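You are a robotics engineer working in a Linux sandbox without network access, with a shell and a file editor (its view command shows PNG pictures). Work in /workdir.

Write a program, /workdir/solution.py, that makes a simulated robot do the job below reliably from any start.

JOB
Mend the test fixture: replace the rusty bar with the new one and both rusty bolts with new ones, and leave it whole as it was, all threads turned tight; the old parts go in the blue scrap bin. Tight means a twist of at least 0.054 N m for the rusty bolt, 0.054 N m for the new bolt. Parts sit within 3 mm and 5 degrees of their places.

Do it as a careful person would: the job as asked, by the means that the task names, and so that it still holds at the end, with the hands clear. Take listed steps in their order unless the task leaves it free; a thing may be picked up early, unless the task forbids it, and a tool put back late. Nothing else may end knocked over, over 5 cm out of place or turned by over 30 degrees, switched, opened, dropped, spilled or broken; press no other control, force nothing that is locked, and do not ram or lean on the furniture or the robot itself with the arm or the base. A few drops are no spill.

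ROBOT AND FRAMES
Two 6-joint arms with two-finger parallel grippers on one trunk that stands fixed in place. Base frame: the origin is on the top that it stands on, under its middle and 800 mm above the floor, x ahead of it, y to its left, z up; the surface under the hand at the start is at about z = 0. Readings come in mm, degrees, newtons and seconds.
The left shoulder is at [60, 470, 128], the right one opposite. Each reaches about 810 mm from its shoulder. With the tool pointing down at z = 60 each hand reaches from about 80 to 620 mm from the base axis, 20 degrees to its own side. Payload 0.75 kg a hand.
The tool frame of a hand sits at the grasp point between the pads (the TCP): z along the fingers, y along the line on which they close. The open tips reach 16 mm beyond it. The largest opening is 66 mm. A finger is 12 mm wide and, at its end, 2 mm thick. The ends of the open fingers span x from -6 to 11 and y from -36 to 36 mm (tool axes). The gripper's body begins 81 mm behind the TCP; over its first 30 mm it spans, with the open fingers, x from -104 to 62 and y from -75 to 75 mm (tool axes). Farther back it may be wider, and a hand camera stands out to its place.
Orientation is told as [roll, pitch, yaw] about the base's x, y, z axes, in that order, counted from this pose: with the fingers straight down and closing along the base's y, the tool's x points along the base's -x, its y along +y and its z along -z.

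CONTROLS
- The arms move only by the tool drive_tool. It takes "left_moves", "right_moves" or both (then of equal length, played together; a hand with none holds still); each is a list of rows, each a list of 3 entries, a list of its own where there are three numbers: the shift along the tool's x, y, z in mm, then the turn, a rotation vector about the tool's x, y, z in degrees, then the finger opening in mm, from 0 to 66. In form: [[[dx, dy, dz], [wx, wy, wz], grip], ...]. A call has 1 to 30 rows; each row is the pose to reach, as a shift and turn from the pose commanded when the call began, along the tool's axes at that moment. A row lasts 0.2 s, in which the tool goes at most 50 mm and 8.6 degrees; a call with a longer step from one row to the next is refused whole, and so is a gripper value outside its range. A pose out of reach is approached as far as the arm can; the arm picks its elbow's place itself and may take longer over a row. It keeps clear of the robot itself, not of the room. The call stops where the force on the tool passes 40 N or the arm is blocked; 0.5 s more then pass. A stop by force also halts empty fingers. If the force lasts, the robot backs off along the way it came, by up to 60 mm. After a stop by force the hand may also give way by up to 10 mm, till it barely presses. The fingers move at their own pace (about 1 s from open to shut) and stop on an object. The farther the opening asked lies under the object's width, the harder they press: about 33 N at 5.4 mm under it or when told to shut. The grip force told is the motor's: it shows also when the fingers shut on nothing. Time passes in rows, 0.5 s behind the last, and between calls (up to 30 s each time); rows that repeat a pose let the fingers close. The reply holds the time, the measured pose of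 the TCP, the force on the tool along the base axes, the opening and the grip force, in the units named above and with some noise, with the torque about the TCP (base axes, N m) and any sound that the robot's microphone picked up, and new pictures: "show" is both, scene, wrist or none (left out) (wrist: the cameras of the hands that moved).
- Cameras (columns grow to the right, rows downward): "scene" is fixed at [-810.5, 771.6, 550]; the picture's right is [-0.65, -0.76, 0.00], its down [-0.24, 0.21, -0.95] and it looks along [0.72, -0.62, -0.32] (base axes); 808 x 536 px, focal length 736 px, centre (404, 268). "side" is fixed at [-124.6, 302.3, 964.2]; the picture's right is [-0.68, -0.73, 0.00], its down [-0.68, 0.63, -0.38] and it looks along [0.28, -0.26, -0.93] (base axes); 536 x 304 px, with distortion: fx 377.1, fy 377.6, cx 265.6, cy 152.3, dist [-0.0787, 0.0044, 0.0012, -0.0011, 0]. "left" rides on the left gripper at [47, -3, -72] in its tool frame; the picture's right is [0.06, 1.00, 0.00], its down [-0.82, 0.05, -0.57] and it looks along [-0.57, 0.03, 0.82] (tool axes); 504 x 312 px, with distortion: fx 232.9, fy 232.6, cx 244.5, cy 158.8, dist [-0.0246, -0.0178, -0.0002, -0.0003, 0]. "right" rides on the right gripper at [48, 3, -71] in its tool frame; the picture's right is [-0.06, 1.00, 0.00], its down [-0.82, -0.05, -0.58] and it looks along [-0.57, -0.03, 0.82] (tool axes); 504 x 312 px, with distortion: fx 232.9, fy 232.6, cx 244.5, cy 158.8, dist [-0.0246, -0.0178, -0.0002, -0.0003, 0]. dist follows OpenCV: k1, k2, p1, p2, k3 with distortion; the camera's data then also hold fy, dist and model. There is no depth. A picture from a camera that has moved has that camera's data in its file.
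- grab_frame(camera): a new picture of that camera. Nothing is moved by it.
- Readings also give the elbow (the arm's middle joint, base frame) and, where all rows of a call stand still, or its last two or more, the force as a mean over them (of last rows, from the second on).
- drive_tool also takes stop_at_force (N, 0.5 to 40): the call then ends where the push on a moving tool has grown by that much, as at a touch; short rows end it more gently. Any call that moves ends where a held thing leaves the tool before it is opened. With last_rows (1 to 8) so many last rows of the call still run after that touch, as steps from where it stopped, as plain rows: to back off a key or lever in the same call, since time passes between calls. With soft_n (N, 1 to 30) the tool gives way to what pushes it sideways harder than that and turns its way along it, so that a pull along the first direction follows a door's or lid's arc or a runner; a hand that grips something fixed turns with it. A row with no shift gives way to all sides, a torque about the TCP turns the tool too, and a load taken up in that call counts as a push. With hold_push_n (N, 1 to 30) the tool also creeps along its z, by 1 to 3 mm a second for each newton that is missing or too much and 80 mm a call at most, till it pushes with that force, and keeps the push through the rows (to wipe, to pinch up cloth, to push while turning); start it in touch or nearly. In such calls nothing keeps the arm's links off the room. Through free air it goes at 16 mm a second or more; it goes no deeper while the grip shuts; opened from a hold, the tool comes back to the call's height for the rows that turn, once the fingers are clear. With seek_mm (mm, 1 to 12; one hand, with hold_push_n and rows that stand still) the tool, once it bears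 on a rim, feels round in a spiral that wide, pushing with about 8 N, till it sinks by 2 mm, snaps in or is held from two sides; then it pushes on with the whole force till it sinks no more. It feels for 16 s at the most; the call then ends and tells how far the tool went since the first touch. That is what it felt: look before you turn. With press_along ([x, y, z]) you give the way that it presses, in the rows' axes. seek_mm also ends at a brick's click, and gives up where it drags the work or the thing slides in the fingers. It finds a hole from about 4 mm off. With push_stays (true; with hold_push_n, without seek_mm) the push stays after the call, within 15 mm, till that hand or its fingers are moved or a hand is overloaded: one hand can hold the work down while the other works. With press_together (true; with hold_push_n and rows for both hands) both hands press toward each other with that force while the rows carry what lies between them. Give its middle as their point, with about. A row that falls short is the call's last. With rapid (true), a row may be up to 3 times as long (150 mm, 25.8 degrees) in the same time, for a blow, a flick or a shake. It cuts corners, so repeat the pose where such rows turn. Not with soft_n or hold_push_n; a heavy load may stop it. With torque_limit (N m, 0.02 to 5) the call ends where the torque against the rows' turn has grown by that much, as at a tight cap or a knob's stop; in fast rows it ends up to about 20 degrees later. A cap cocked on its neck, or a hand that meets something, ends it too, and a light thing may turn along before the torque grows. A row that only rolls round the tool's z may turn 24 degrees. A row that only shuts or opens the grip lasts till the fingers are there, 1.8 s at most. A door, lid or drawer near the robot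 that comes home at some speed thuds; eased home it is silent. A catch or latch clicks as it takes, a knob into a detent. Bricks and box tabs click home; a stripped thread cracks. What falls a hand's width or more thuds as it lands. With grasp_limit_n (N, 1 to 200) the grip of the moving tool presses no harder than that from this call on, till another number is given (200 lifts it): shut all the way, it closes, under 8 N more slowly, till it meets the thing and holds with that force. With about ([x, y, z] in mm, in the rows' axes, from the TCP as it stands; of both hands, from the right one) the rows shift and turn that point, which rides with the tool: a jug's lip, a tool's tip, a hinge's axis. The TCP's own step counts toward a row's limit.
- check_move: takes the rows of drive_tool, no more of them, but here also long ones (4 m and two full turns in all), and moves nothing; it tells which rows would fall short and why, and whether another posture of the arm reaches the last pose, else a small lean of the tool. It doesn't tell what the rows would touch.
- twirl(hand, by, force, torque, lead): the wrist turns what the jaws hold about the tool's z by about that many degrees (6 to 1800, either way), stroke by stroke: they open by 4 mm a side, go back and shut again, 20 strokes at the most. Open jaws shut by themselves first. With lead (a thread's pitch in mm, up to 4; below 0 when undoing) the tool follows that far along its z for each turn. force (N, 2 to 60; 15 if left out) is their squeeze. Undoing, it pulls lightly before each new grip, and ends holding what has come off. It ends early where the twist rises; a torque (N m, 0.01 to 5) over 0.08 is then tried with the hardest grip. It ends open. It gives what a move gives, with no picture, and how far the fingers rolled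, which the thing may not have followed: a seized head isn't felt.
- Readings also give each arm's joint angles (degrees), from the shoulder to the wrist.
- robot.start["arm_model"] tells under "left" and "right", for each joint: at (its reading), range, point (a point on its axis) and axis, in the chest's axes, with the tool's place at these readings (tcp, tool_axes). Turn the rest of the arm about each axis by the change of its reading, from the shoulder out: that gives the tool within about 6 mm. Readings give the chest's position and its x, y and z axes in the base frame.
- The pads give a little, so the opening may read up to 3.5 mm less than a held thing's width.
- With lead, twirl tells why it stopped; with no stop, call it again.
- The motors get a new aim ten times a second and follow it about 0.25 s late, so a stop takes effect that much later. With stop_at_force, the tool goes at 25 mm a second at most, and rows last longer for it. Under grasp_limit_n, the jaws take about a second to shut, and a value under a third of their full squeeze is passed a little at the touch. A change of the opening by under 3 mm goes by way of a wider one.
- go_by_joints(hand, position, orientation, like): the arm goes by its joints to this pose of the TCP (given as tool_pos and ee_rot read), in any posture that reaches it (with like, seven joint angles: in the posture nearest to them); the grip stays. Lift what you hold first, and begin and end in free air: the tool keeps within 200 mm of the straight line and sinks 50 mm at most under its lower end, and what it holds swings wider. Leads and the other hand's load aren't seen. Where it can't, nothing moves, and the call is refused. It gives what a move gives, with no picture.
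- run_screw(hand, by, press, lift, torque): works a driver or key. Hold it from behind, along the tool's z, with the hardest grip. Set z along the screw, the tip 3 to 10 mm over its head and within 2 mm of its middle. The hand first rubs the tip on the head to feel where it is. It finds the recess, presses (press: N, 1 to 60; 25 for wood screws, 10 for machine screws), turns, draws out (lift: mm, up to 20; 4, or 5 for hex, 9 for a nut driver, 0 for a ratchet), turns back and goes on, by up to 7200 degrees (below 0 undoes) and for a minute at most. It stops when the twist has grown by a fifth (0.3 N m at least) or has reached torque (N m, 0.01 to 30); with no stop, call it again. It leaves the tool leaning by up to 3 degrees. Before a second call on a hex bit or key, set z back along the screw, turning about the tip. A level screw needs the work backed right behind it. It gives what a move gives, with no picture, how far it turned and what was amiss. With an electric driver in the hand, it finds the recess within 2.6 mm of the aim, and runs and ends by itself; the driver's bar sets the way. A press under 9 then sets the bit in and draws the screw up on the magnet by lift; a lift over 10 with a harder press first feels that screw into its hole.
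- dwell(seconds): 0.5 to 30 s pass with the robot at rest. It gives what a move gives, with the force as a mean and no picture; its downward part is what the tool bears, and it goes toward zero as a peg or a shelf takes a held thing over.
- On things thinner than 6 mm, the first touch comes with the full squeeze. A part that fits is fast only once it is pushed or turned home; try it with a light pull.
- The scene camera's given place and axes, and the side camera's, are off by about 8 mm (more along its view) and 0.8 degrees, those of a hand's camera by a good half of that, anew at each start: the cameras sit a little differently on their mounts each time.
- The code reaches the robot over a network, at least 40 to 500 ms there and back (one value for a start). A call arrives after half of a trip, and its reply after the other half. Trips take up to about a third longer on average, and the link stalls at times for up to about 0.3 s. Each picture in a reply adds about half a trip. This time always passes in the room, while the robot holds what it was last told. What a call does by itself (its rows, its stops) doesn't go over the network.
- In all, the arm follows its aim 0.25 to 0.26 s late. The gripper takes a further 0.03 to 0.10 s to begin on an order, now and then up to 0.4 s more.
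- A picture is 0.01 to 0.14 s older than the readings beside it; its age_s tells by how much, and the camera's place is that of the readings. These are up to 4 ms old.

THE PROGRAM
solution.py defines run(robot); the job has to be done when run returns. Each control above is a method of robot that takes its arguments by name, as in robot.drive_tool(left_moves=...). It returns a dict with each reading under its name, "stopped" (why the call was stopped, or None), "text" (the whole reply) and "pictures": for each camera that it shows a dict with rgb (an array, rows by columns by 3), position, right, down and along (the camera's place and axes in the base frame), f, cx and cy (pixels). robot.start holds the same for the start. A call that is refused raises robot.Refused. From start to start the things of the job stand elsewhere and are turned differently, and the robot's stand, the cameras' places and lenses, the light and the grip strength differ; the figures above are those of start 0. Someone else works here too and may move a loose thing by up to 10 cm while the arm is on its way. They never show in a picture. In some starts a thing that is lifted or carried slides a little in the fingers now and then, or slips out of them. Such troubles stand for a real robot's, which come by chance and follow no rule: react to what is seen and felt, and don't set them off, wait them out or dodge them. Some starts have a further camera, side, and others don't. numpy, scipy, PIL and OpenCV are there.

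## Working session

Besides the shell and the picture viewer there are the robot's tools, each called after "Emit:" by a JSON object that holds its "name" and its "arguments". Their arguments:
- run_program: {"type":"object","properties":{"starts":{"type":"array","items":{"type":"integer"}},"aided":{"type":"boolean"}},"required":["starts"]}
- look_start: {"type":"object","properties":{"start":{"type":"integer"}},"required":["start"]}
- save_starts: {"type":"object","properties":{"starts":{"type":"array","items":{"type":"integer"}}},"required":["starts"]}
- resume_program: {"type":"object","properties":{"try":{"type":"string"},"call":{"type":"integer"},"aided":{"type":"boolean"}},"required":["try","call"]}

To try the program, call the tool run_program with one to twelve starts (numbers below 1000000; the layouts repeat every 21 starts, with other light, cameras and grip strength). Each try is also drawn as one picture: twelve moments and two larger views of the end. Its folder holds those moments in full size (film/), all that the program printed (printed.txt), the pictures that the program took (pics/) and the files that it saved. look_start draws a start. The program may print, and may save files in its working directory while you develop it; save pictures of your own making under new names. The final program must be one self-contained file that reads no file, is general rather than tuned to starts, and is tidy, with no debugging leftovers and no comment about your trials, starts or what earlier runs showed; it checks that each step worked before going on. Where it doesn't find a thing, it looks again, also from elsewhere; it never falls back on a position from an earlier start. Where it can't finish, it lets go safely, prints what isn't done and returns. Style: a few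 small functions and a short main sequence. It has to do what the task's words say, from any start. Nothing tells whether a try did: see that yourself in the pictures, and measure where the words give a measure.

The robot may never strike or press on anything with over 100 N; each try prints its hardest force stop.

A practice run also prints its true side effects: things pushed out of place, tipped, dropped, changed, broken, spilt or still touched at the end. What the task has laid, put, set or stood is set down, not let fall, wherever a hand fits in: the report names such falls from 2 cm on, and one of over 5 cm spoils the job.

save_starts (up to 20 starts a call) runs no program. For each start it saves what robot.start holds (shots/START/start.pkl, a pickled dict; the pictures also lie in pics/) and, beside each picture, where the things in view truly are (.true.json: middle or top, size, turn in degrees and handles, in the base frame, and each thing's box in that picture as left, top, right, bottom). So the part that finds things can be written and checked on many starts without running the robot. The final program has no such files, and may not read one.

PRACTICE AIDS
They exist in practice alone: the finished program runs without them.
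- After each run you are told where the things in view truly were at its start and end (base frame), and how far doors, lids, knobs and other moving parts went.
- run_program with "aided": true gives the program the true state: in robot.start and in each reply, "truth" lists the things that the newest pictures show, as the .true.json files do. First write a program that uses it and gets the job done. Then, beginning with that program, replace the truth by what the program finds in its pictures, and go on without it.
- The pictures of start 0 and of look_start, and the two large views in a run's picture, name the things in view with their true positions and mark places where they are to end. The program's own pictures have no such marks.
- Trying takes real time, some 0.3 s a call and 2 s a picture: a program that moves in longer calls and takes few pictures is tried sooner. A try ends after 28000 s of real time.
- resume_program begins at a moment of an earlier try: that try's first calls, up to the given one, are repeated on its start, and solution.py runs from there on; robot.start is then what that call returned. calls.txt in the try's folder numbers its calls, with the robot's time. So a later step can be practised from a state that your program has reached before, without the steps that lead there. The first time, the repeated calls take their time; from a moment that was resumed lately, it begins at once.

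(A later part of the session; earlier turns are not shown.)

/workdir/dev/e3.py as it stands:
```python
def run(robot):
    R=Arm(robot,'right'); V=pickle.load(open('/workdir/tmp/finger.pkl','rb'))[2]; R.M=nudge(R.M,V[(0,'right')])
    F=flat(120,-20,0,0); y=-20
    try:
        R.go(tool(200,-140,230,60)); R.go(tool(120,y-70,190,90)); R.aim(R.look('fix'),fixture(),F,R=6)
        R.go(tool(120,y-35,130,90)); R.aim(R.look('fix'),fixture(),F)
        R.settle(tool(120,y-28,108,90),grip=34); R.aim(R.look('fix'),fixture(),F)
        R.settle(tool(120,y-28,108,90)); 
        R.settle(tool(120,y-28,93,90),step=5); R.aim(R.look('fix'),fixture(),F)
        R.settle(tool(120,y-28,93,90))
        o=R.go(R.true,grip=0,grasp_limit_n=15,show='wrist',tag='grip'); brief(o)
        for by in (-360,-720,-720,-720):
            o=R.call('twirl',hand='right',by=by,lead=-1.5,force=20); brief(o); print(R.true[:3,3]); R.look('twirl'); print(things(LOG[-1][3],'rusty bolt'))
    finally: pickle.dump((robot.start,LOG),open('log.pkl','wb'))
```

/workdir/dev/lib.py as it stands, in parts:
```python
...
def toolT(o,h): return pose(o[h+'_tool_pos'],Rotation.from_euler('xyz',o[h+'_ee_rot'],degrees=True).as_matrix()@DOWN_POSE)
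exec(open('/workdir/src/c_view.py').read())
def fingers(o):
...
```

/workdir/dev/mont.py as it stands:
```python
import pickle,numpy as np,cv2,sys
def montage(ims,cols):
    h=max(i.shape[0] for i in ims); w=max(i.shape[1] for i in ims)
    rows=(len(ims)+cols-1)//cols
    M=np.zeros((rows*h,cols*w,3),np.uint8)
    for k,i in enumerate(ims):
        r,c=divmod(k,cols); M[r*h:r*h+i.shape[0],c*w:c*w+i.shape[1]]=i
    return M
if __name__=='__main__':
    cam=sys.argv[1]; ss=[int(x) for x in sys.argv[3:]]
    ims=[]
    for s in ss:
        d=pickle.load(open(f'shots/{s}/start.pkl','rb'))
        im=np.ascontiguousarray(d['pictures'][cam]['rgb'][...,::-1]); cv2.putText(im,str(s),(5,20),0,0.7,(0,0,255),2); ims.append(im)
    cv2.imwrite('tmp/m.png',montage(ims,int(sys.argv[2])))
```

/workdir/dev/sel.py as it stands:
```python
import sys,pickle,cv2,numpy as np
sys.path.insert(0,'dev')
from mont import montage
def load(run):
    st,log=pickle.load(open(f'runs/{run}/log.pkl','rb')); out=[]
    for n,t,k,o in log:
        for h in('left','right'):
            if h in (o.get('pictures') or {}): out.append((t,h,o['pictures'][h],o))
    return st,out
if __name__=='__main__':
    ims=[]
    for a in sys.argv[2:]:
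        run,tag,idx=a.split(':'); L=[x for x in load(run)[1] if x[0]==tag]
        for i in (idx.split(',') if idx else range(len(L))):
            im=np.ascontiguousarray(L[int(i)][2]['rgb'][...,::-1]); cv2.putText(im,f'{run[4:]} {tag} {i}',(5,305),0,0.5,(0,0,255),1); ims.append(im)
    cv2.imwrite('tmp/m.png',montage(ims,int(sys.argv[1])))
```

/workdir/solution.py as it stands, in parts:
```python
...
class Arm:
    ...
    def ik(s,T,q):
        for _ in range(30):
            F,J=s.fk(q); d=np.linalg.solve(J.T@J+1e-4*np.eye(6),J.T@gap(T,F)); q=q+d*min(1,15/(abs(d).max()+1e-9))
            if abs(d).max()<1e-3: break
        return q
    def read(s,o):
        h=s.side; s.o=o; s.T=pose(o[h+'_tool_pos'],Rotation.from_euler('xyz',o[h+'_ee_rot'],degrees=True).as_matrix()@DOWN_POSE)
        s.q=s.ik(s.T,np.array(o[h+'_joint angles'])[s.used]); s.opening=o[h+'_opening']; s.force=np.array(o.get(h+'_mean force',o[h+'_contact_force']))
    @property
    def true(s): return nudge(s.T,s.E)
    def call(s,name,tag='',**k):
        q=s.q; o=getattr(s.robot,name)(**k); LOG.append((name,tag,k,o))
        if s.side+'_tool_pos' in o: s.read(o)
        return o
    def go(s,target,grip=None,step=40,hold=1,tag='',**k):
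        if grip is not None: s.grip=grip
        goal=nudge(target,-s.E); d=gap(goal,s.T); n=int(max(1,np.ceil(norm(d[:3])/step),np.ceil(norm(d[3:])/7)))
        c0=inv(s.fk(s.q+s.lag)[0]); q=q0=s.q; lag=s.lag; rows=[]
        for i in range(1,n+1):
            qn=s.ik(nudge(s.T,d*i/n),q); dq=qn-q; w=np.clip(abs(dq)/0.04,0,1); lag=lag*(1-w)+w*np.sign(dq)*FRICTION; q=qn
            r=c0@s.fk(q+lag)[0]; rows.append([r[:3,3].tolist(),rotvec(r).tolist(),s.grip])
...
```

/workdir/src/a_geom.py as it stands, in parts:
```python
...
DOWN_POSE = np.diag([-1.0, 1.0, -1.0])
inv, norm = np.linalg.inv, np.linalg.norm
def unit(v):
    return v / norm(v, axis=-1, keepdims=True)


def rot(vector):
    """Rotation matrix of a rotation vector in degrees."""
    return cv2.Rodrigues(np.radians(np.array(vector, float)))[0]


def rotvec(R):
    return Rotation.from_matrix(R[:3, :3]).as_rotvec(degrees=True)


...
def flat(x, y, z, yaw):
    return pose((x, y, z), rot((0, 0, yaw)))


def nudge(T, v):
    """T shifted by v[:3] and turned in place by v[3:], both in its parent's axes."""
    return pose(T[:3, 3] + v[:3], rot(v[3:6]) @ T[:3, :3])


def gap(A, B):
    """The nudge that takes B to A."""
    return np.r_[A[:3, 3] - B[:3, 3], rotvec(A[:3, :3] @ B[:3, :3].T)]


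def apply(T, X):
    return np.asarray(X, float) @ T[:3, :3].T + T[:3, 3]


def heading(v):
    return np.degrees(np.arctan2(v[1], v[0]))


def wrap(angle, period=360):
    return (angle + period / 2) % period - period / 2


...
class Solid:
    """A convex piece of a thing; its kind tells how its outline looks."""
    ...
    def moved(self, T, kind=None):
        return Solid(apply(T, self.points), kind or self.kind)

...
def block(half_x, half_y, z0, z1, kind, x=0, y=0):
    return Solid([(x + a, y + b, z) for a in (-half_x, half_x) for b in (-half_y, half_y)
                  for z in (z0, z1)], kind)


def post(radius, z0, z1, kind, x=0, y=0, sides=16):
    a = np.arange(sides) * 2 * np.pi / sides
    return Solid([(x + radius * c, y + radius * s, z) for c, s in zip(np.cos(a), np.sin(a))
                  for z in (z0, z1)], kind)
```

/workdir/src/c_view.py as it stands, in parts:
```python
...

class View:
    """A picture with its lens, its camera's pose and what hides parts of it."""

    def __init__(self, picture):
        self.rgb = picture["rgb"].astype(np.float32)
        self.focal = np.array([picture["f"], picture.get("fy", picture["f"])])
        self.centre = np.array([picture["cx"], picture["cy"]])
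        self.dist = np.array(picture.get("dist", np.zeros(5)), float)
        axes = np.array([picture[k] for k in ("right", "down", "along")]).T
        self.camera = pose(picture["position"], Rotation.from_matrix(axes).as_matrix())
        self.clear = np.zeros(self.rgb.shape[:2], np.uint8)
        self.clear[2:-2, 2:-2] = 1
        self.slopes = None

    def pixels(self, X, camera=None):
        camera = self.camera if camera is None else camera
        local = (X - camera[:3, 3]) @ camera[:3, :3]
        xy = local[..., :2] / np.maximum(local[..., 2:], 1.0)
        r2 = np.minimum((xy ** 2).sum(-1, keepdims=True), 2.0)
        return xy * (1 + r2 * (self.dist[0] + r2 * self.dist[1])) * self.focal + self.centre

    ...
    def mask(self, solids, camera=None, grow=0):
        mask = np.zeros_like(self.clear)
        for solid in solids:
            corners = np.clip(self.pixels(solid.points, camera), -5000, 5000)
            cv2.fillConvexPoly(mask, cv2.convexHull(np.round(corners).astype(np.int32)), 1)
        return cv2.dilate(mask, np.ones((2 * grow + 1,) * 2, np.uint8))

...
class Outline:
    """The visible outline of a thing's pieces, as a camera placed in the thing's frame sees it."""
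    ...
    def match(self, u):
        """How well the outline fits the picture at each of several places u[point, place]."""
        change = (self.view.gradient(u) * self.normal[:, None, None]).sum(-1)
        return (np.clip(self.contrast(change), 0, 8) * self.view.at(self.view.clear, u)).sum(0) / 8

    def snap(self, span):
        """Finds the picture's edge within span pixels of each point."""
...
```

```bash
cd /workdir && cat dev/t4.py && python3 -c "
import pickle
s=pickle.load(open('shots/0/start.pkl','rb'))
print(s.keys())
for h in('left','right'):
    m=s['arm_model'][h]; print(h,m['range'],m['axis'])
p=s['pictures']['right']; print({k:v for k,v in p.items() if k!='rgb'})
st,L=pickle.load(open('runs/007_start0/log.pkl','rb')); print(L[-1][3]['text']); print(L[-2][3].keys()); print([x[3].keys() for x in L if x[0]=='grab_frame'][0])
"; python3 dev/sel.py 2 007_start0:lift:2,4 007_start0:fix:1,2
```

```text
from lib import *
from fit0 import profiles,normals
data={}
for s in (0,2,3,4,6,13):
    st,L=load(f'005_start{s}')
    for t,h,p,o in L:
        if t=='finger' and o[h+'_opening']>20: data.setdefault((s,h),[]).append((p,o[h+'_opening'],inv(toolT(o,h))@camT(p)))
for s in range(40):
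    d=pickle.load(open(f'shots/{s}/start.pkl','rb'))
    for h in('left','right'): data.setdefault((s,h),[]).append((d['pictures'][h],d[h+'_opening'],inv(toolT(d,h))@camT(d['pictures'][h])))
for h in('left','right'):
    Ms=np.array([v[2] for k in data if k[1]==h for v in data[k]]); print(h,Ms.mean(0).round(4)[:3].tolist(),Ms[:,:3,3].std(0))
NOM={h:np.mean([v[2] for k in data if k[1]==h for v in data[k]],0) for h in('left','right')}
g=np.array([[14,16,-10],[6.5,2,16],[-4,0,16],[-14,1,-30.]])
def model(g,o):
    X=[];Tn=[];N=[]
    for sg in(-1,1):
        Q=g+[0,o/2,0]; Q=Q*[1,sg,1]
        for i,(n,a,b) in enumerate([(16,0.05,.93),(8,.15,.85),(30,0.04,.95)]):
            t=np.linspace(a,b,n)[:,None]; X.append(Q[i]+(Q[i+1]-Q[i])*t); Tn.append(np.tile(unit(Q[i+1]-Q[i]),(n,1))); N.append(np.tile([[1,0,1],[0,-sg,1],[-.3,-sg,0]][i],(n,1)))
    return np.concatenate(X),np.concatenate(Tn),np.concatenate(N)
def meas(p,M,o,L):
    X,Tn,N=model(g,o); u,n=normals(p,M,X,Tn,N); s,pr=profiles(p['rgb'].astype(np.float32),u,n,L+1); f=pr.max(-1)
    gr=f[:,4:]-f[:,:-4]; s=s[2:-2]; sc=gr*(f[:,:-4]<110)*np.exp(-.5*(s/L)**2); k=sc.argmax(1).clip(1,len(s)-2); i=np.arange(len(k))
    a,b,c=gr[i,k-1],gr[i,k],gr[i,k+1]; off=s[k]+.5*np.clip(.5*(a-c)/np.minimum(a-2*b+c,-1e-6),-1,1)
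    return u+n*off[:,None],n,(b>25)&(u[:,1]<308)
V={}
W=1/np.array([4,4,4,.5,.5,.5])
def fitone(k,spans):
    for L in spans:
        m=[meas(p,nudge(NOM[k[1]],V[k]),o,L) for p,o,_ in data[k]]
        r=least_squares(lambda v:np.r_[np.concatenate([((proj(p,nudge(NOM[k[1]],v),model(g,o)[0])-q)*n).sum(1)[ok] for (p,o,_),(q,n,ok) in zip(data[k],m)]),v*W*.5],V[k],loss='soft_l1',f_scale=L/8); V[k]=r.x
    return m,r
for k in data:
    p,o,_=data[k][0]; X,Tn,N=model(g,o); u,n=normals(p,NOM[k[1]],X,Tn,N); im=cv2.GaussianBlur(np.minimum(p['rgb'].max(-1),130).astype(np.float32),(0,0),2); gx,gy=cv2.Sobel(im,cv2.CV_32F,1,0),cv2.Sobel(im,cv2.CV_32F,0,1)
    best=[]
    for side in(slice(0,54),slice(54,108)):
        b=(-1e9,)
        for dx in range(-30,31,1):
            for dy in range(-30,31,2):
                x=(u[side,0]+dx).astype(int);y=(u[side,1]+dy).astype(int).clip(0,311); sc=(gx[y,x]*n[side,0]+gy[y,x]*n[side,1]).sum()
                if sc>b[0]: b=(sc,dx,dy)
        best.append(np.tile(b[1:],(54,1)))
    V[k]=least_squares(lambda v:np.r_[(proj(p,nudge(NOM[k[1]],v),X)-u-np.concatenate(best)).ravel()*.2,v*W],np.zeros(6)).x
    fitone(k,(8,5,3))
for it in range(6):
    H=np.zeros((12,12));b=np.zeros(12); med=[]
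    for k in data:
        m,r=fitone(k,(3,))
        def f(z):
            return np.r_[np.concatenate([((proj(p,nudge(NOM[k[1]],z[12:]),model(z[:12].reshape(4,3),o)[0])-q)*n).sum(1)[ok] for (p,o,_),(q,n,ok) in zip(data[k],m)]),z[12:]*W*.5]
        z=np.r_[g.ravel(),V[k]]; r0=f(z); J=np.array([(f(z+1e-3*e)-r0)/1e-3 for e in np.eye(18)]).T; w=1/np.sqrt(1+(r0/.4)**2); w[-6:]=1; med.append(np.median(abs(r0)))
        A=J.T@(J*w[:,None]); c=J.T@(w*r0); S=A[:12,12:]@inv(A[12:,12:]); H+=A[:12,:12]-S@A[12:,:12]; b+=c[:12]-S@c[12:]
    H+=np.diag([.01,.01,1e4,.01,.01,.01,.01,.01,.01,.01,.01,1e4]); g=g-np.linalg.solve(H,b).reshape(4,3); print(g.ravel(),np.median(med),np.max(med))
for k in data: fitone(k,(3,))
A=np.array(list(V.values())); print('mean',A.mean(0),'std',A.std(0)); print(np.c_[A[:12],np.linalg.norm(A[:12,:3],axis=1)])
ims=[]
for k in [(0,'left'),(3,'right')]:
  for p,o,_ in data[k][:3]:
    im=cv2.resize(np.ascontiguousarray(p['rgb'][70:,110:380,::-1]),None,fx=2,fy=2,interpolation=cv2.INTER_CUBIC)
    for u in proj(p,nudge(NOM[k[1]],V[k]),model(g,o)[0]): cv2.circle(im,tuple(int(a) for a in (u-[110,70]+.5)*2),1,(0,255,0),-1)
    ims.append(im)
cv2.imwrite('tmp/m.png',montage(ims,3)); pickle.dump((g,NOM,V),open('tmp/finger.pkl','wb'))
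dict_keys(['stopped', 'text', 't', 'left_tool_pos', 'left_ee_rot', 'left_contact_force', 'left_torque', 'left_opening', 'left_grasp_force', 'left_joint angles', 'left_elbow', 'right_tool_pos', 'right_ee_rot', 'right_contact_force', 'right_torque', 'right_opening', 'right_grasp_force', 'right_joint angles', 'right_elbow', 'chest position', 'chest axes', 'pictures', 'arm_model'])
left [[-175.0, 175.0], [-104.0, 70.0], [0.0, 0.0], [2.0, 178.0], [-175.0, 175.0], [-105.0, 126.0], [-175.0, 175.0]] [[0.0, 0.0, -1.0], [0.7543, 0.6566, 0.0], [0.0, 0.0, 0.0], [0.7543, 0.6566, 0.0], [-0.637, 0.7319, -0.242], [0.7545, 0.6563, -0.0013], [0.0103, -0.0099, 0.9999]]
right [[-175.0, 175.0], [-104.0, 70.0], [0.0, 0.0], [2.0, 178.0], [-175.0, 175.0], [-105.0, 126.0], [-175.0, 175.0]] [[0.0, 0.0, 1.0], [-0.8971, 0.4419, 0.0], [0.0, 0.0, 0.0], [-0.8971, 0.4419, 0.0], [0.4098, 0.832, 0.3741], [-0.8972, 0.4416, 0.0008], [-0.0087, -0.0159, -0.9998]]
{'position': array([242. ,  -0.9, 295.6]), 'right': array([ 0.0585,  0.9981, -0.0146]), 'down': array([ 0.8215, -0.0398,  0.5689]), 'along': array([ 0.5673, -0.0453, -0.8223]), 'f': 232.9, 'cx': 244.5, 'cy': 158.8, 'fy': 232.6, 'dist': array([-0.0246, -0.0178, -0.0002, -0.0003,  0.    ]), 'model': 'radial', 'age_s': 0.124}
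t: 108.6
left_tool_pos: [273.2, 224.8, 304.6]
left_ee_rot: [0.6, 0.4, 0.0]
left_contact_force: [0.8, -0.5, -0.2]
left_torque: [-0.01, -0.03, 0.02]
left_opening: 65.9
left_grasp_force: 0.0
left_joint angles: [49.0, -4.4, 0.0, 80.3, -0.1, 104.8, 49.0]
left_elbow: [82.9, 441.7, 432.4]
right_tool_pos: [118.4, -50.3, 144.5]
right_ee_rot: [1.0, 0.4, 85.9]
right_contact_force: [-0.2, 1.4, -3.9]
right_torque: [0.18, 0.03, -0.04]
right_opening: 16.3
right_grasp_force: 13.0
right_joint angles: [81.6, 14.3, 0.0, 87.2, 0.9, 79.0, -4.5]
right_elbow: [79.1, -338.7, 403.8]
right joints allow a turn about the tool's z of: [180.0, -170.0]
chest position: [-0.2, -0.1, 128.0]
chest axes: [[1.0, 0.0, 0.0], [0.0, 1.0, 0.0], [0.0, 0.0, 1.0]]
dict_keys(['stopped', 'text', 't', 'left_tool_pos', 'left_ee_rot', 'left_contact_force', 'left_torque', 'left_opening', 'left_grasp_force', 'left_joint angles', 'left_elbow', 'right_tool_pos', 'right_ee_rot', 'right_contact_force', 'right_torque', 'right_opening', 'right_grasp_force', 'right_joint angles', 'right_elbow', "right joints allow a turn about the tool's z of", 'chest position', 'chest axes', 'truth', 'pictures'])
dict_keys(['stopped', 'text', 't', 'left_tool_pos', 'left_ee_rot', 'left_contact_force', 'left_torque', 'left_opening', 'left_grasp_force', 'left_joint angles', 'left_elbow', 'right_tool_pos', 'right_ee_rot', 'right_contact_force', 'right_torque', 'right_opening', 'right_grasp_force', 'right_joint angles', 'right_elbow', "right joints allow a turn about the tool's z of", 'chest position', 'chest axes', 'truth', 'pictures', 'taken'])
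```

View /workdir/tmp/m.png

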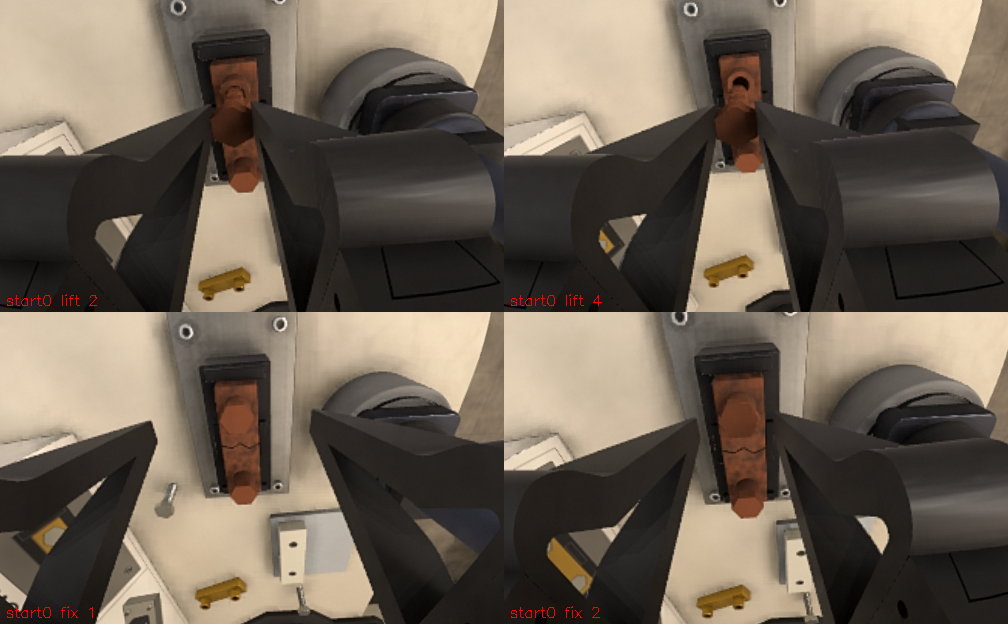

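```bash
cd /workdir && python3 - <<'EOF'
s=open('src/c_view.py').read()
s=s.replace('''    """A picture with its lens, its camera's pose and what hides parts of it."""

    def __init__(self, picture):
        self.rgb = picture["rgb"].astype(np.float32)''','''    """A picture with its lens; place(change) gives its camera's pose as its owner is corrected."""

    def __init__(self, picture, owner, place):
        self.rgb, self.owner, self.place = picture["rgb"].astype(np.float32), owner, place''')
s=s.replace('''        axes = np.array([picture[k] for k in ("right", "down", "along")]).T
        self.camera = pose(picture["position"], Rotation.from_matrix(axes).as_matrix())
''','')
s=s.replace('''    def pixels(self, X, camera=None):''','''    @property
    def camera(self):
        return self.place(np.zeros(6))

    def pixels(self, X, camera=None):''')
s=s.replace('''class View:''','''def told_camera(picture):
    axes = np.array([picture[k] for k in ("right", "down", "along")]).T
    return pose(picture["position"], Rotation.from_matrix(axes).as_matrix())


class View:''')
open('src/c_view.py','w').write(s)
EOF
cat > src/d_belief.py <<'EOF'
# ---------------------------------------------------------------- estimation

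class Body:
    """A thing or a fixed camera: a pose that is known only so well."""

    def __init__(self, T, solids=()):
        self.pose, self.solids = T, list(solids)

    def correct(self, change):
        self.pose = nudge(self.pose, change)

    def placed(self):
        return [solid.moved(self.pose) for solid in self.solids]


class Belief:
    """One Gaussian over the errors of all poses and joint readings, six numbers for each member."""

    def __init__(self):
        self.members, self.cov = [], np.zeros((0, 0))

    def add(self, member, spread):
        member.slot = len(self.cov) + np.arange(6)
        self.members.append(member)
        self.cov = np.pad(self.cov, (0, 6))
        return self.loosen(member, spread)

    def loosen(self, member, spread):
        self.cov[member.slot, member.slot] += np.square(spread) + 1e-6
        return member

    def fit(self, thing, view, among=(), shift=np.zeros(6), spans=(6, 4, 3, 2)):
        """Lays the thing's outline on the picture's edges, beginning with the thing nudged by shift.

        Gives the share of the outline that fits, its length in points, and a function that adopts the result."""
        slots = np.r_[thing.slot, view.owner.slot]
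        root = np.linalg.cholesky(self.cov[np.ix_(slots, slots)])
        z = np.linalg.solve(root, np.r_[shift, np.zeros(6)])

        def camera(z):
            return inv(nudge(thing.pose, root[:6] @ z)) @ view.place(root[6:] @ z)

        for span in spans:
            outline = Outline(thing.solids, view, camera(z), among=among).snap(span)
            trust = min(1.0, 60 / max(1, outline.weight.sum())) / (0.2 * span) ** 2
            for _ in range(3):
                misfit = outline.misfit(camera(z))
                J = np.array([outline.misfit(camera(z + 0.01 * e)) - misfit for e in np.eye(12)]) / 0.01
                weighted = J * trust / (1 + (misfit * 4 / span) ** 2)
                information = weighted @ J.T + np.eye(12)
                z = z - np.linalg.solve(information, weighted @ misfit + z)

        def adopt():
            gain = self.cov[:, slots] @ inv(root).T
            self.cov -= gain @ (np.eye(12) - inv(information)) @ gain.T
            for member in self.members:
                member.correct(gain[member.slot] @ z)

        good = (outline.weight > 0.25) & (abs(outline.misfit(camera(z))) < 0.9 * outline.weight)
        return good.sum() / max(1, outline.seen.sum()), outline.seen.sum(), adopt
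EOF
cat > src/b_models.py <<'EOF'
# ---------------------------------------------------------------- the parts, each in its own frame

HOLES = (-28, 28)
SEAT, BOSS_TOP, BOLT_LENGTH, HEAD = 50, 76, 41, 7
FIXTURE = [block(45, 85, 0, 16, "plate"), block(22.5, 52, 16, SEAT, "dark")]
FIXTURE += [post(2.3, 22.2, 22.3, "socket", x, y, 8) for x in (-32.2, 32.2) for y in (-70.8, 70.8)]


def bar_shape(kind):
    return ([block(13, 42, 0, 14, kind)] + [post(8, 14, 26, kind, 0, y) for y in HOLES]
            + [post(5.5, 26, 26.1, "socket", 0, y, 12) for y in HOLES])


def bolt_shape(kind):
    return [post(5, 0, BOLT_LENGTH - HEAD, kind), post(9.81, BOLT_LENGTH - HEAD, BOLT_LENGTH, kind, sides=6)]


FINGER = [[(9.2, 0, 17), (9.2, 1, 17.2), (-0.6, 0, 16.2), (-0.6, 2, 16), (16.4, 17.8, -20), (16, 3.5, -20),
           (-17.6, 4.6, -30), (-17, 20, -30)],
          [(17, 3.5, -20), (-17.6, 4.6, -30), (22, 22, -22), (22, 60, -30), (-17, 60, -30), (27, 5, -45),
           (27, 60, -45), (-26, 6, -55), (-26, 60, -55), (20, 5, -62), (20, 60, -62)]]


def fingers(opening):
    return [Solid((np.array(part) + (0, opening / 2, 0)) * (1, side, 1), "finger")
            for side in (-1, 1) for part in FINGER]
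EOF
cat > src/e_arm.py <<'EOF'
# ---------------------------------------------------------------- the arms

class Arm:
    """One arm. It is steered in joint angles, so that each joint's offset and friction can be made up for."""

    JOINTS = [0, 1, 3, 4, 5, 6]

    def __init__(self, robot, side, belief):
        self.robot, self.side, self.belief = robot, side, belief
        model, chest = robot.start["arm_model"][side], np.array(robot.start["chest position"])
        self.axes, self.points, self.zero, self.limits = (
            np.array(model[key], float)[self.JOINTS] for key in ("axis", "point", "at", "range"))
        self.points += chest
        self.zero_pose = pose(model["tcp"] + chest, Rotation.from_matrix(np.transpose(model["tool_axes"])).as_matrix())
        self.friction = np.array([0.08, 0.6, 0.45, 0.15, 0.17, 0.17])
        self.offsets = np.zeros(6)
        belief.add(self, [0.7, 0.7, 0.7, 1.5, 1.5, 3.0])
        self.read(robot.start)
        self.command, self.grip = self.q.copy(), min(66, self.opening)
        self.mount = inv(self.fk(self.q)[0]) @ told_camera(robot.start["pictures"][side])

    def correct(self, change):
        self.offsets = self.offsets + change

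    @property
    def pose(self):
        return self.fk(self.q + self.offsets)[0]

    def fk(self, q):
        """The tool's pose at these joint angles, and its Jacobian."""
        T, axes, points = np.eye(4), [], []
        for axis, point, angle in zip(unit(self.axes), self.points, q - self.zero):
            axes.append(T[:3, :3] @ axis)
            points.append(apply(T, point))
            R = rot(axis * angle)
            T = T @ pose(point - R @ point, R)
        T = T @ self.zero_pose
        return T, np.c_[np.radians(np.cross(axes, T[:3, 3] - np.array(points))), axes].T

    def ik(self, target, q):
        """Joint angles near q that give this pose; None where there are none."""
        for _ in range(40):
            T, J = self.fk(q)
            step = np.linalg.solve(J.T @ J + 1e-4 * np.eye(6), J.T @ gap(target, T))
            q = q + step * min(1, 20 / (abs(step).max() + 1e-9))
            if abs(step).max() < 1e-3:
                return wrap(q)

    def read(self, reply):
        self.reply = reply
        position, angles, joints, self.opening, force, torque = (reply[f"{self.side}_{key}"] for key in (
            "tool_pos", "ee_rot", "joint angles", "opening", "contact_force", "torque"))
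        read = pose(position, Rotation.from_euler("xyz", angles, degrees=True).as_matrix() @ DOWN_POSE)
        self.q = self.ik(read, np.array(joints)[self.JOINTS])
        self.force, self.torque = np.array(force), np.array(torque)

    def send(self, path, **options):
        """Commands these joint angles, one set for each row. Gives the reason of a stop, if any."""
        for first in range(0, len(path), 30):
            steps = [inv(self.fk(self.command)[0]) @ self.fk(q)[0] for q in path[first:first + 30]]
            rows = [[T[:3, 3].round(3).tolist(), rotvec(T).round(3).tolist(), float(self.grip)] for T in steps]
            self.read(self.robot.drive_tool(**{self.side + "_moves": rows}, **options))
            if self.reply["stopped"]:
                self.command = self.q.copy()
                return self.reply["stopped"]
            self.command = np.array(path[first:first + 30][-1])

    def go(self, target, speed=160, learn=True, **options):
        """Moves to a pose, leading each joint by its friction, and ends with no strain in the joints."""
        start, goal = self.q, self.ik(target, self.q + self.offsets) - self.offsets
        way = goal - start
        sense = np.sign(way) * (abs(way) > 0.02)
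        lead = sense * self.friction
        rates = [self.fk(start + way * share)[1] @ way for share in (0, 0.5, 1)]
        count = int(np.ceil(max(max(norm(v[:3]) / (0.2 * speed), norm(v[3:]) / 6.5) for v in rates) + 1e-6))
        path = [start + lead + way * i / count for i in range(1, count + 1)]
        stop = self.send(path + [goal + lead] * 2 + [goal], **options)
        self.belief.loosen(self, np.sqrt(abs(way)) * 0.02)
        if learn and not stop:
            miss = np.clip(self.q - goal, -0.4, 0.4) * abs(sense)
            self.friction = np.clip(self.friction - 0.35 * sense * miss, 0, 1.2)
            self.command += 0.35 * miss
        return stop

    def settle(self, target, within=0.6):
        """Goes to a pose and corrects until the tool is there."""
        self.go(target)
        for _ in range(4):
            miss = gap(target, self.pose)
            if norm(miss[:3]) < within and norm(miss[3:]) < 0.6:
                break
            self.go(nudge(self.pose, miss * np.repeat([1, norm(miss[3:]) > 0.5], 3)))

    def set_grip(self, opening, force=200):
        self.grip = opening
        self.send([self.command], grasp_limit_n=force)

    def roll(self, angle, advance=0.0, rate=22.5, **options):
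        """Turns the tool about its own axis while it advances along it."""
        count = int(np.ceil(abs(angle) / rate))
        rows = [[[0, 0, advance * i / count], [0, 0, angle * i / count], float(self.grip)] for i in range(1, count + 1)]
        self.read(self.robot.drive_tool(**{self.side + "_moves": rows}, **options))
        goal = self.fk(self.command)[0] @ pose((0, 0, advance), rot((0, 0, angle)))
        self.command = self.q.copy() if self.reply["stopped"] else self.ik(goal, self.q)
        return self.reply["stopped"]

    def look(self):
        reply = self.robot.grab_frame(camera=self.side)
        self.read(reply)
        q = self.q
        view = View(reply["pictures"][self.side], self,
                    lambda change: self.fk(q + self.offsets + change)[0] @ self.mount)
        view.clear &= 1 - view.mask(fingers(self.opening), self.mount, 3)
        return view
EOF
cat > dev/harness.py <<'EOF'
import pickle,traceback
np.set_printoptions(suppress=True,linewidth=170,precision=2)
LOG=[];TAG=['']
class Spy:
    def __init__(s,robot,extra={}):
        s.r=robot; s.start={**extra,**robot.start}; s.Refused=robot.Refused
    def __getattr__(s,name):
        def f(**k):
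            o=getattr(s.r,name)(**k); LOG.append((name,TAG[0],k,o)); return o
        return f
def tool(x,y,z,yaw,pitch=0): return pose((x,y,z),rot((0,0,yaw))@rot((0,pitch,0))@DOWN_POSE)
def things(o,name): return [(t['centre'],t.get('yaw'),t.get('tilt')) for t in o.get('truth',[]) if t['name']==name and 'centre' in t]
def say(A,tag='',target=None):
    o=A.reply; h=A.side
    print(f"{o['t']:6.1f}",tag,A.pose[:3,3].round(1) if target is None else gap(A.pose,target).round(1),'F',A.force.round(1),'Tz',A.torque[2],'op',A.opening,o['stopped'] or '',*[l for l in o['text'].split('\n') if 'sound' in l or 'hear' in l or 'crack' in l])
def see(A,thing,tag='',R=9,among=(),quiet=False):
    TAG[0]=tag; v=A.look(); cam=lambda x:inv(nudge(thing.pose,x))@v.camera
    o=Outline(thing.solids,v,cam(np.zeros(6)),among=among)
    xs=[np.r_[a,b,0,0,0,c] for a in np.arange(-R,R+.1,1.5) for b in np.arange(-R,R+.1,1.5) for c in ((-3,0,3) if R>9 else (0,))]
    x=xs[o.match(np.stack([v.pixels(o.X,cam(x)) for x in xs],1)).argmax()]
    before=inv(A.pose)@thing.pose
    share,n,adopt=A.belief.fit(thing,v,among,x); adopt()
    if not quiet: print('   see',tag,f'{share:.2f}',n,'moved',gap(inv(A.pose)@thing.pose,before).round(1),'at',thing.pose[:3,3].round(1),round(heading(thing.pose[:3,0]),1),'offs',A.offsets.round(1))
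    TAG[0]=''; return v
def run(robot):
    try: main(Spy(robot,EXTRA))
    except Exception: traceback.print_exc(file=__import__('sys').stdout)
    finally: pickle.dump((robot.start,LOG),open('log.pkl','wb'))
EOF
cat > dev/mk.py <<'EOF'
import pickle,sys,numpy as np
g,N,V=pickle.load(open('/workdir/tmp/finger.pkl','rb'))
s=''.join(open('/workdir/'+f).read()+'\n\n' for f in ['src/a_geom.py','src/b_models.py','src/c_view.py','src/d_belief.py','src/e_arm.py','dev/harness.py',sys.argv[1]])
n=int(sys.argv[2]); st=pickle.load(open(f'/workdir/shots/{n}/start.pkl','rb'))
pics={h:{k:st['pictures'][h][k].tolist() for k in('position','right','down','along')} for h in('left','right')}
s+='\nEXTRA='+repr({'arm_model':st['arm_model'],'pictures':pics})+'\n'
s+='MOUNT={'+','.join(f"'{h}':nudge(np.array({N[h].round(4).tolist()}),np.array({V[(n,h)].round(2).tolist()}))" for h in('left','right'))+'}\n'
open('/workdir/solution.py','w').write(s)
EOF
cat > dev/e5.py <<'EOF'
def main(robot):
    B=Belief(); robot.start['pictures']=EXTRA['pictures']; R=Arm(robot,'right',B); R.mount=MOUNT['right']; R.grip=0
    F=B.add(Body(flat(120,-20,0,0),FIXTURE+[s.moved(flat(0,0,SEAT,0)) for s in bar_shape('rust')[:-1]]+[bolt_shape('rust')[1].moved(flat(0,28,42,0))]),[3,3,.3,.1,.1,1])
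    bolt=lambda:[s.moved(inv(F.pose)@R.pose@pose((0,0,48),DOWN_POSE),'hidden') for s in bolt_shape('rust')]
    R.go(tool(120,-75,160,90)); say(R); see(R,F,'fix',among=bolt())
    R.go(tool(120,-48,140,90)); say(R); see(R,F,'fix',among=bolt())
    for off in [(0,0),(0,0),(1,0),(-1,0),(0,1),(0,-1),(2,0),(-2,0),(0,2),(0,-2),(0,0)]:
        over=lambda z:F.pose@tool(off[0],-28+off[1],z,90)
        R.go(over(133)); see(R,F,'over',among=bolt(),R=3)
        R.settle(over(129)); say(R,f'{off} over',over(129))
        R.go(over(118),speed=15,learn=False); say(R,'down',over(118))
        TAG[0]='in'; R.look(); print('   ',things(R.reply,'rusty bolt')[1:],things(R.reply,'test fixture'))
        R.go(nudge(R.pose,np.r_[0,0,15,0,0,0]),speed=40,learn=False)
EOF
python3 dev/mk.py dev/e5.py 0 && python3 -c "import solution"
```

```text
(no output)
```

Emit:
{"name": "resume_program", "arguments": {"try": "007_start0", "call": 65, "aided": true}}

```text
start 0: the program ran to its end; ended at 110 s after 2 calls; force stops 0; side effects: bolt rusty is still touched; picture: runs/008_start0/film.png
truly, at the start (base frame, mm): new bar middle [176.0, 276.0, 13.0], turned -154.0 degrees; new bolt middle [202.0, 59.0, 20.0], turned 3.0 degrees; new bolt middle [45.0, 290.0, 20.0], turned 25.0 degrees; rusty bar middle [120.0, -20.0, 63.0], turned -90.0 degrees; rusty bolt middle [120.0, 8.0, 63.0], turned -90.0 degrees; rusty bolt middle [120.0, -48.0, 63.0], turned -90.0 degrees; blue scrap bin top [55.0, -216.0, 3.0], turned -123.0 degrees; fixture leaflet middle [364.0, 201.0, 133.0], turned -86.0 degrees; test fixture middle [120.0, -20.0, 27.0], turned -90.0 degrees; vise release button middle [515.0, -23.0, 48.0], slid to -0.0 (shut 0.0, open 6.0); parts bin middle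 [432.0, -161.0, 38.0], turned -92.0 degrees; vise jaw middle [564.0, 46.0, 33.0], slid to 61.6 (shut 0.0, open 97.0); test block middle [563.0, 91.0, 43.0], turned -90.0 degrees; vise handle middle [564.0, -136.0, 47.0], turned to 0.0 degrees (shut 0.0, open 360.0); blue scrap bin middle [55.0, -216.0, 38.0], turned -123.0 degrees; spares board middle [37.0, 173.0, 12.0], turned -88.0 degrees
truly, at the end (base frame, mm): new bar middle [176.0, 276.0, 13.0], turned -154.0 degrees; new bolt middle [202.0, 59.0, 20.0], turned 3.0 degrees; new bolt middle [45.0, 290.0, 20.0], turned 25.0 degrees; rusty bar middle [120.0, -20.0, 63.0], turned -90.0 degrees; rusty bolt middle [120.0, 7.0, 63.0], turned -90.0 degrees; rusty bolt middle [124.0, -73.0, 138.0], turned -117.0 degrees; blue scrap bin top [55.0, -216.0, 3.0], turned -123.0 degrees; test fixture middle [120.0, -21.0, 27.0], turned -90.0 degrees; blue scrap bin middle [55.0, -216.0, 38.0], turned -123.0 degrees; fixture leaflet middle [364.0, 201.0, 133.0], turned -86.0 degrees; spares board middle [37.0, 173.0, 12.0], turned -88.0 degrees; parts bin middle [432.0, -161.0, 38.0], turned -92.0 degrees; test block middle [563.0, 91.0, 43.0], turned -90.0 degrees; vise release button middle [515.0, -23.0, 48.0], slid to -0.0 (shut 0.0, open 6.0); vise jaw middle [564.0, 46.0, 33.0], slid to 61.6 (shut 0.0, open 97.0)
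truly, parts that move: vise release button slides from 0 (shut) to 6 (open) mm: -0 at the start, -0 to -0 on the way, -0 at the end; vise jaw slides from 0 (shut) to 97 (open) mm: 61.6 at the start, 61.6 to 61.6 on the way, 61.6 at the end; vise handle turns from 0 (shut) to 360 (open) degrees: 0 at the start, 0 to 0 on the way, 0 at the end
 110.1  [120.5 -75.1 167.3] F [-0.1  0.7 -1.1] Tz -0.02 op 16.3 
Traceback (most recent call last):
  File "solution.py", line 466, in run
    try: main(Spy(robot,EXTRA))
         ~~~~^^^^^^^^^^^^^^^^^^
  File "solution.py", line 475, in main
    R.go(tool(120,-75,160,90)); say(R); see(R,F,'fix',among=bolt())
                                        ~~~^^^^^^^^^^^^^^^^^^^^^^^^
  File "solution.py", line 457, in see
    TAG[0]=tag; v=A.look(); cam=lambda x:inv(nudge(thing.pose,x))@v.camera
                  ~~~~~~^^
  File "solution.py", line 433, in look
    self.read(reply)
    ~~~~~~~~~^^^^^^^
  File "solution.py", line 375, in read
    position, angles, joints, self.opening, force, torque = (reply[f"{self.side}_{key}"] for key in (
    ^^^^^^^^^^^^^^^^^^^^^^^^^^^^^^^^^^^^^^^^^^^^^^^^^^^^^
  File "solution.py", line 375, in <genexpr>
    position, angles, joints, self.opening, force, torque = (reply[f"{self.side}_{key}"] for key in (
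                                                             ~~~~~^^^^^^^^^^^^^^^^^^^^^^
KeyError: 'right_tool_pos'
```

```bash
cd /workdir && python3 - <<'EOF'
s=open('src/e_arm.py').read()
s=s.replace('''        reply = self.robot.grab_frame(camera=self.side)
        self.read(reply)
        q = self.q
        view = View(reply["pictures"][self.side], self,
                    lambda change: self.fk(q + self.offsets + change)[0] @ self.mount)''','''        q = self.q
        view = View(self.robot.grab_frame(camera=self.side)["pictures"][self.side], self,
                    lambda change: self.fk(q + self.offsets + change)[0] @ self.mount)''')
open('src/e_arm.py','w').write(s)
s=open('dev/e5.py').read()
s=s.replace("things(R.reply,'rusty bolt')[1:],things(R.reply,'test fixture')","things(LOG[-1][3],'rusty bolt')[1:],things(LOG[-1][3],'test fixture')")
open('dev/e5.py','w').write(s)
EOF
python3 dev/mk.py dev/e5.py 0 && python3 -c "import solution"
```

```text
(no output)
```

Emit:
{"name": "resume_program", "arguments": {"try": "007_start0", "call": 65, "aided": true}}

```text
start 0: the program ran to its end; ended at 226 s after 94 calls; force stops 0; side effects: bolt rusty is still touched; picture: runs/009_start0/film.png
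truly, at the start (base frame, mm): new bar middle [176.0, 276.0, 13.0], turned -154.0 degrees; new bolt middle [202.0, 59.0, 20.0], turned 3.0 degrees; new bolt middle [45.0, 290.0, 20.0], turned 25.0 degrees; rusty bar middle [120.0, -20.0, 63.0], turned -90.0 degrees; rusty bolt middle [120.0, 8.0, 63.0], turned -90.0 degrees; rusty bolt middle [120.0, -48.0, 63.0], turned -90.0 degrees; blue scrap bin top [55.0, -216.0, 3.0], turned -123.0 degrees; fixture leaflet middle [364.0, 201.0, 133.0], turned -86.0 degrees; test fixture middle [120.0, -20.0, 27.0], turned -90.0 degrees; vise release button middle [515.0, -23.0, 48.0], slid to -0.0 (shut 0.0, open 6.0); parts bin middle [432.0, -161.0, 38.0], turned -92.0 degrees; vise jaw middle [564.0, 46.0, 33.0], slid to 61.6 (shut 0.0, open 97.0); test block middle [563.0, 91.0, 43.0], turned -90.0 degrees; vise handle middle [564.0, -136.0, 47.0], turned to 0.0 degrees (shut 0.0, open 360.0); blue scrap bin middle [55.0, -216.0, 38.0], turned -123.0 degrees; spares board middle [37.0, 173.0, 12.0], turned -88.0 degrees
truly, at the end (base frame, mm): new bar middle [176.0, 276.0, 13.0], turned -154.0 degrees; new bolt middle [202.0, 59.0, 20.0], turned 3.0 degrees; new bolt middle [45.0, 290.0, 20.0], turned 25.0 degrees; rusty bar middle [120.0, -20.0, 63.0], turned -89.0 degrees; rusty bolt middle [120.0, 7.0, 63.0], turned -90.0 degrees; rusty bolt middle [120.0, -56.0, 108.0], turned -122.0 degrees; blue scrap bin top [55.0, -216.0, 3.0], turned -123.0 degrees; test fixture middle [120.0, -21.0, 27.0], turned -90.0 degrees; blue scrap bin middle [55.0, -216.0, 38.0], turned -123.0 degrees; fixture leaflet middle [364.0, 201.0, 133.0], turned -86.0 degrees; spares board middle [37.0, 173.0, 12.0], turned -88.0 degrees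; parts bin middle [432.0, -161.0, 38.0], turned -92.0 degrees; vise release button middle [515.0, -23.0, 48.0], slid to -0.0 (shut 0.0, open 6.0); test block middle [563.0, 91.0, 43.0], turned -90.0 degrees; vise jaw middle [564.0, 46.0, 33.0], slid to 61.6 (shut 0.0, open 97.0)
truly, parts that move: vise release button slides from 0 (shut) to 6 (open) mm: -0 at the start, -0 to -0 on the way, -0 at the end; vise jaw slides from 0 (shut) to 97 (open) mm: 61.6 at the start, 61.6 to 61.6 on the way, 61.6 at the end; vise handle turns from 0 (shut) to 360 (open) degrees: 0 at the start, 0 to 0 on the way, 0 at the end
.1  0.  -0.   0. ] at [120. -23.   0.] -0.2 offs [ 0.3  0.1 -0.4 -1.2  0.4 -2.3]
 161.9 (0, 1) over [ 1.   0.   1.4 -0.2  0.1  0. ] F [ 0.3 -3.1 -2.1] Tz -0.02 op 16.3 
 164.2 down [ 0.4  3.5  7.3  1.  -0.1  0.1] F [0.4 6.1 8.3] Tz -0.01 op 16.2 
    [([121.0, -46.0, 97.0], -120.0, 4)] [([120.0, -21.0, 27.0], -90.0, 0)]
   see over 0.62 195 moved [ 0.3  0.1  0.2 -0.   0.  -0. ] at [120. -23.   0.] -0.2 offs [ 0.3  0.1 -0.4 -1.2  0.5 -2.3]
 175.1 (0, -1) over [ 0.2 -0.4  0.5  0.4  0.1 -0.3] F [0.4 3.4 0.2] Tz 0.01 op 16.1 
 177.1 down [ 0.4  1.6  6.6  0.8 -0.   0.1] F [0.6 4.1 7.8] Tz 0.03 op 16.2 
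    [([120.0, -51.0, 96.0], -121.0, 9)] [([120.0, -21.0, 27.0], -90.0, 0)]
   see over 0.63 200 moved [-0.4  0.  -0.1  0.  -0.1  0. ] at [120. -23.   0.] -0.2 offs [ 0.3  0.1 -0.4 -1.2  0.5 -2.4]
 186.4 (2, 0) over [-0.5 -0.3  0.1 -0.5  0.1  0.2] F [ 0.   1.9 -0.7] Tz -0.02 op 16.0 
 188.5 down [ 0.2  2.8  5.4  0.7 -0.1 -0. ] F [0.4 4.4 5.9] Tz 0.01 op 16.0 
    [([122.0, -51.0, 96.0], -121.0, 16)] [([120.0, -21.0, 27.0], -90.0, 0)]
   see over 0.62 193 moved [ 0.1  0.1  0.1 -0.   0.   0. ] at [120. -23.   0.] -0.2 offs [ 0.3  0.1 -0.4 -1.2  0.5 -2.4]
 193.4 (-2, 0) over [-0.  -0.5 -0.2 -0.  -0.   0. ] F [ 0.5  0.4 -1.1] Tz -0.02 op 16.0 
 195.5 down [-0.7  0.3  0.5  0.1  0.2 -0.1] F [-0.4  4.4  0.5] Tz -0.03 op 16.0 
    [([116.0, -55.0, 92.0], -122.0, 21)] [([120.0, -21.0, 27.0], -90.0, 0)]
   see over 0.64 199 moved [-0.  -0.2  0.  -0.  -0.   0. ] at [120.  -23.1   0. ] -0.3 offs [ 0.3  0.  -0.4 -1.2  0.5 -2.2]
 204.8 (0, 2) over [-0.1  0.3  0.4  0.1  0.1 -0.1] F [0.6 3.8 0.4] Tz 0.04 op 16.0 
 206.8 down [-0.  -1.9  0.5 -0.   0.1  0.1] F [ 0.  -2.5 -1.5] Tz 0.0 op 16.0 
    [([119.0, -55.0, 92.0], -122.0, 21)] [([120.0, -21.0, 27.0], -90.0, 0)]
   see over 0.57 198 moved [-0.2 -0.1 -0.1 -0.  -0.  -0. ] at [120.1 -23.2   0. ] -0.2 offs [ 0.3  0.  -0.3 -1.2  0.5 -2.3]
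 213.3 (0, -2) over [-0.2 -0.4  0.  -0.2  0.  -0.1] F [ 0.  -2.  -1.2] Tz -0.03 op 16.0 
 215.3 down [ 0.8  1.2  0.5  0.2 -0.2 -0.1] F [0.6 6.3 0.1] Tz 0.01 op 16.0 
    [([120.0, -56.0, 92.0], -122.0, 21)] [([120.0, -21.0, 27.0], -90.0, 0)]
   see over 0.63 200 moved [ 0.1 -0.   0.2 -0.   0.  -0. ] at [120.1 -23.2   0. ] -0.2 offs [ 0.3 -0.  -0.3 -1.3  0.4 -2.3]
 221.8 (0, 0) over [-0.3  0.1 -0.2  0.1 -0.1  0. ] F [1.5 4.6 0. ] Tz 0.0 op 16.0 
 223.8 down [-0.   0.2  0.8 -0.1  0.   0.2] F [ 0.2  2.5 -0.8] Tz 0.0 op 16.0 
    [([120.0, -55.0, 92.0], -122.0, 21)] [([120.0, -21.0, 27.0], -90.0, 0)]
```

```bash
cd /workdir && head -30 runs/009_start0/printed.txt | cut -c1-170; python3 dev/sel.py 2 009_start0:over:0,2 009_start0:in:0,2
```

```text
 110.1  [121.  -74.9 166.9] F [0.3 4.5 0.1] Tz -0.01 op 16.3 
   see fix 0.72 237 moved [ 1.4  3.1  0.9 -1.1 -0.2  3. ] at [120.  -21.7  -0. ] -0.2 offs [ 0.2  0.1 -0.3 -1.1  0.2 -2.3]
 112.1  [121.4 -46.2 148.4] F [0.1 1.5 1. ] Tz 0.04 op 16.3 
   see fix 0.68 212 moved [ 0.4 -0.   0.7  0.   0.  -0. ] at [119.9 -22.5   0. ] -0.3 offs [ 0.2 -0.1 -0.2 -1.1  0.2 -2.2]
   see over 0.66 199 moved [ 0.  -0.  -0.  -0.1  0.   0. ] at [120.1 -22.4  -0. ] -0.2 offs [ 0.3 -0.1 -0.2 -1.2  0.2 -2.3]
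 121.5 (0, 0) over [ 0.1 -0.2  0.   0.1 -0.  -0.1] F [0.6 5.4 0.6] Tz -0.05 op 16.3 
 123.5 down [ 0.1  0.7  0.6  0.2 -0.  -0.1] F [1.3 5.8 0.2] Tz 0.03 op 16.3 
    [([120.0, -48.0, 88.0], -120.0, 0)] [([120.0, -21.0, 27.0], -90.0, 0)]
   see over 0.68 202 moved [ 0.  -0.  -0.1  0.  -0.1  0. ] at [120.  -22.6   0. ] -0.2 offs [ 0.3 -0.  -0.3 -1.2  0.3 -2.3]
 128.9 (0, 0) over [ 0.2 -0.3 -0.2  0.1 -0.1  0.1] F [ 0.2  1.6 -0.3] Tz 0.0 op 16.3 
 130.9 down [ 0.2  0.8  0.6  0.2 -0.1  0. ] F [0.6 2.8 0.6] Tz 0.0 op 16.3 
    [([120.0, -48.0, 88.0], -120.0, 0)] [([120.0, -21.0, 27.0], -90.0, 0)]
   see over 0.66 199 moved [-0.  -0.1 -0.  -0.  -0.1  0. ] at [120.  -22.8   0. ] -0.2 offs [ 0.3  0.  -0.3 -1.2  0.4 -2.3]
 136.0 (1, 0) over [ 0.1 -0.3  0.1 -0.1 -0.   0.1] F [0.4 3.6 0. ] Tz 0.0 op 16.3 
 138.0 down [-0.   1.1 -0.  -0.1  0.1  0.2] F [1.  6.8 1.7] Tz -0.04 op 16.3 
    [([120.0, -48.0, 87.0], -120.0, 0)] [([120.0, -21.0, 27.0], -90.0, 0)]
   see over 0.69 200 moved [-0.1 -0.1 -0.1 -0.  -0.   0. ] at [120.1 -22.9   0. ] -0.2 offs [ 0.3  0.  -0.3 -1.2  0.4 -2.3]
 148.9 (-1, 0) over [ 0.4  0.4 -0.7  0.2 -0.1  0. ] F [ 0.2  4.  -1.1] Tz -0.03 op 16.3 
 151.2 down [ 0.2 -0.3  0.4  0.  -0.1 -0. ] F [ 0.6  3.1 -0.6] Tz 0.03 op 16.3 
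    [([119.0, -49.0, 87.0], -120.0, 0)] [([120.0, -21.0, 27.0], -90.0, 0)]
   see over 0.64 200 moved [ 0.1 -0.1 -0.1  0.  -0.   0. ] at [120. -23.   0.] -0.2 offs [ 0.3  0.1 -0.4 -1.2  0.4 -2.3]
 161.9 (0, 1) over [ 1.   0.   1.4 -0.2  0.1  0. ] F [ 0.3 -3.1 -2.1] Tz -0.02 op 16.3 
 164.2 down [ 0.4  3.5  7.3  1.  -0.1  0.1] F [0.4 6.1 8.3] Tz -0.01 op 16.2 
    [([121.0, -46.0, 97.0], -120.0, 4)] [([120.0, -21.0, 27.0], -90.0, 0)]
   see over 0.62 195 moved [ 0.3  0.1  0.2 -0.   0.  -0. ] at [120. -23.   0.] -0.2 offs [ 0.3  0.1 -0.4 -1.2  0.5 -2.3]
 175.1 (0, -1) over [ 0.2 -0.4  0.5  0.4  0.1 -0.3] F [0.4 3.4 0.2] Tz 0.01 op 16.1 
 177.1 down [ 0.4  1.6  6.6  0.8 -0.   0.1] F [0.6 4.1 7.8] Tz 0.03 op 16.2 
    [([120.0, -51.0, 96.0], -121.0, 9)] [([120.0, -21.0, 27.0], -90.0, 0)]
   see over 0.63 200 moved [-0.4  0.  -0.1  0.  -0.1  0. ] at [120. -23.   0.] -0.2 offs [ 0.3  0.1 -0.4 -1.2  0.5 -2.4]
 186.4 (2, 0) over [-0.5 -0.3  0.1 -0.5  0.1  0.2] F [ 0.   1.9 -0.7] Tz -0.02 op 16.0 
```

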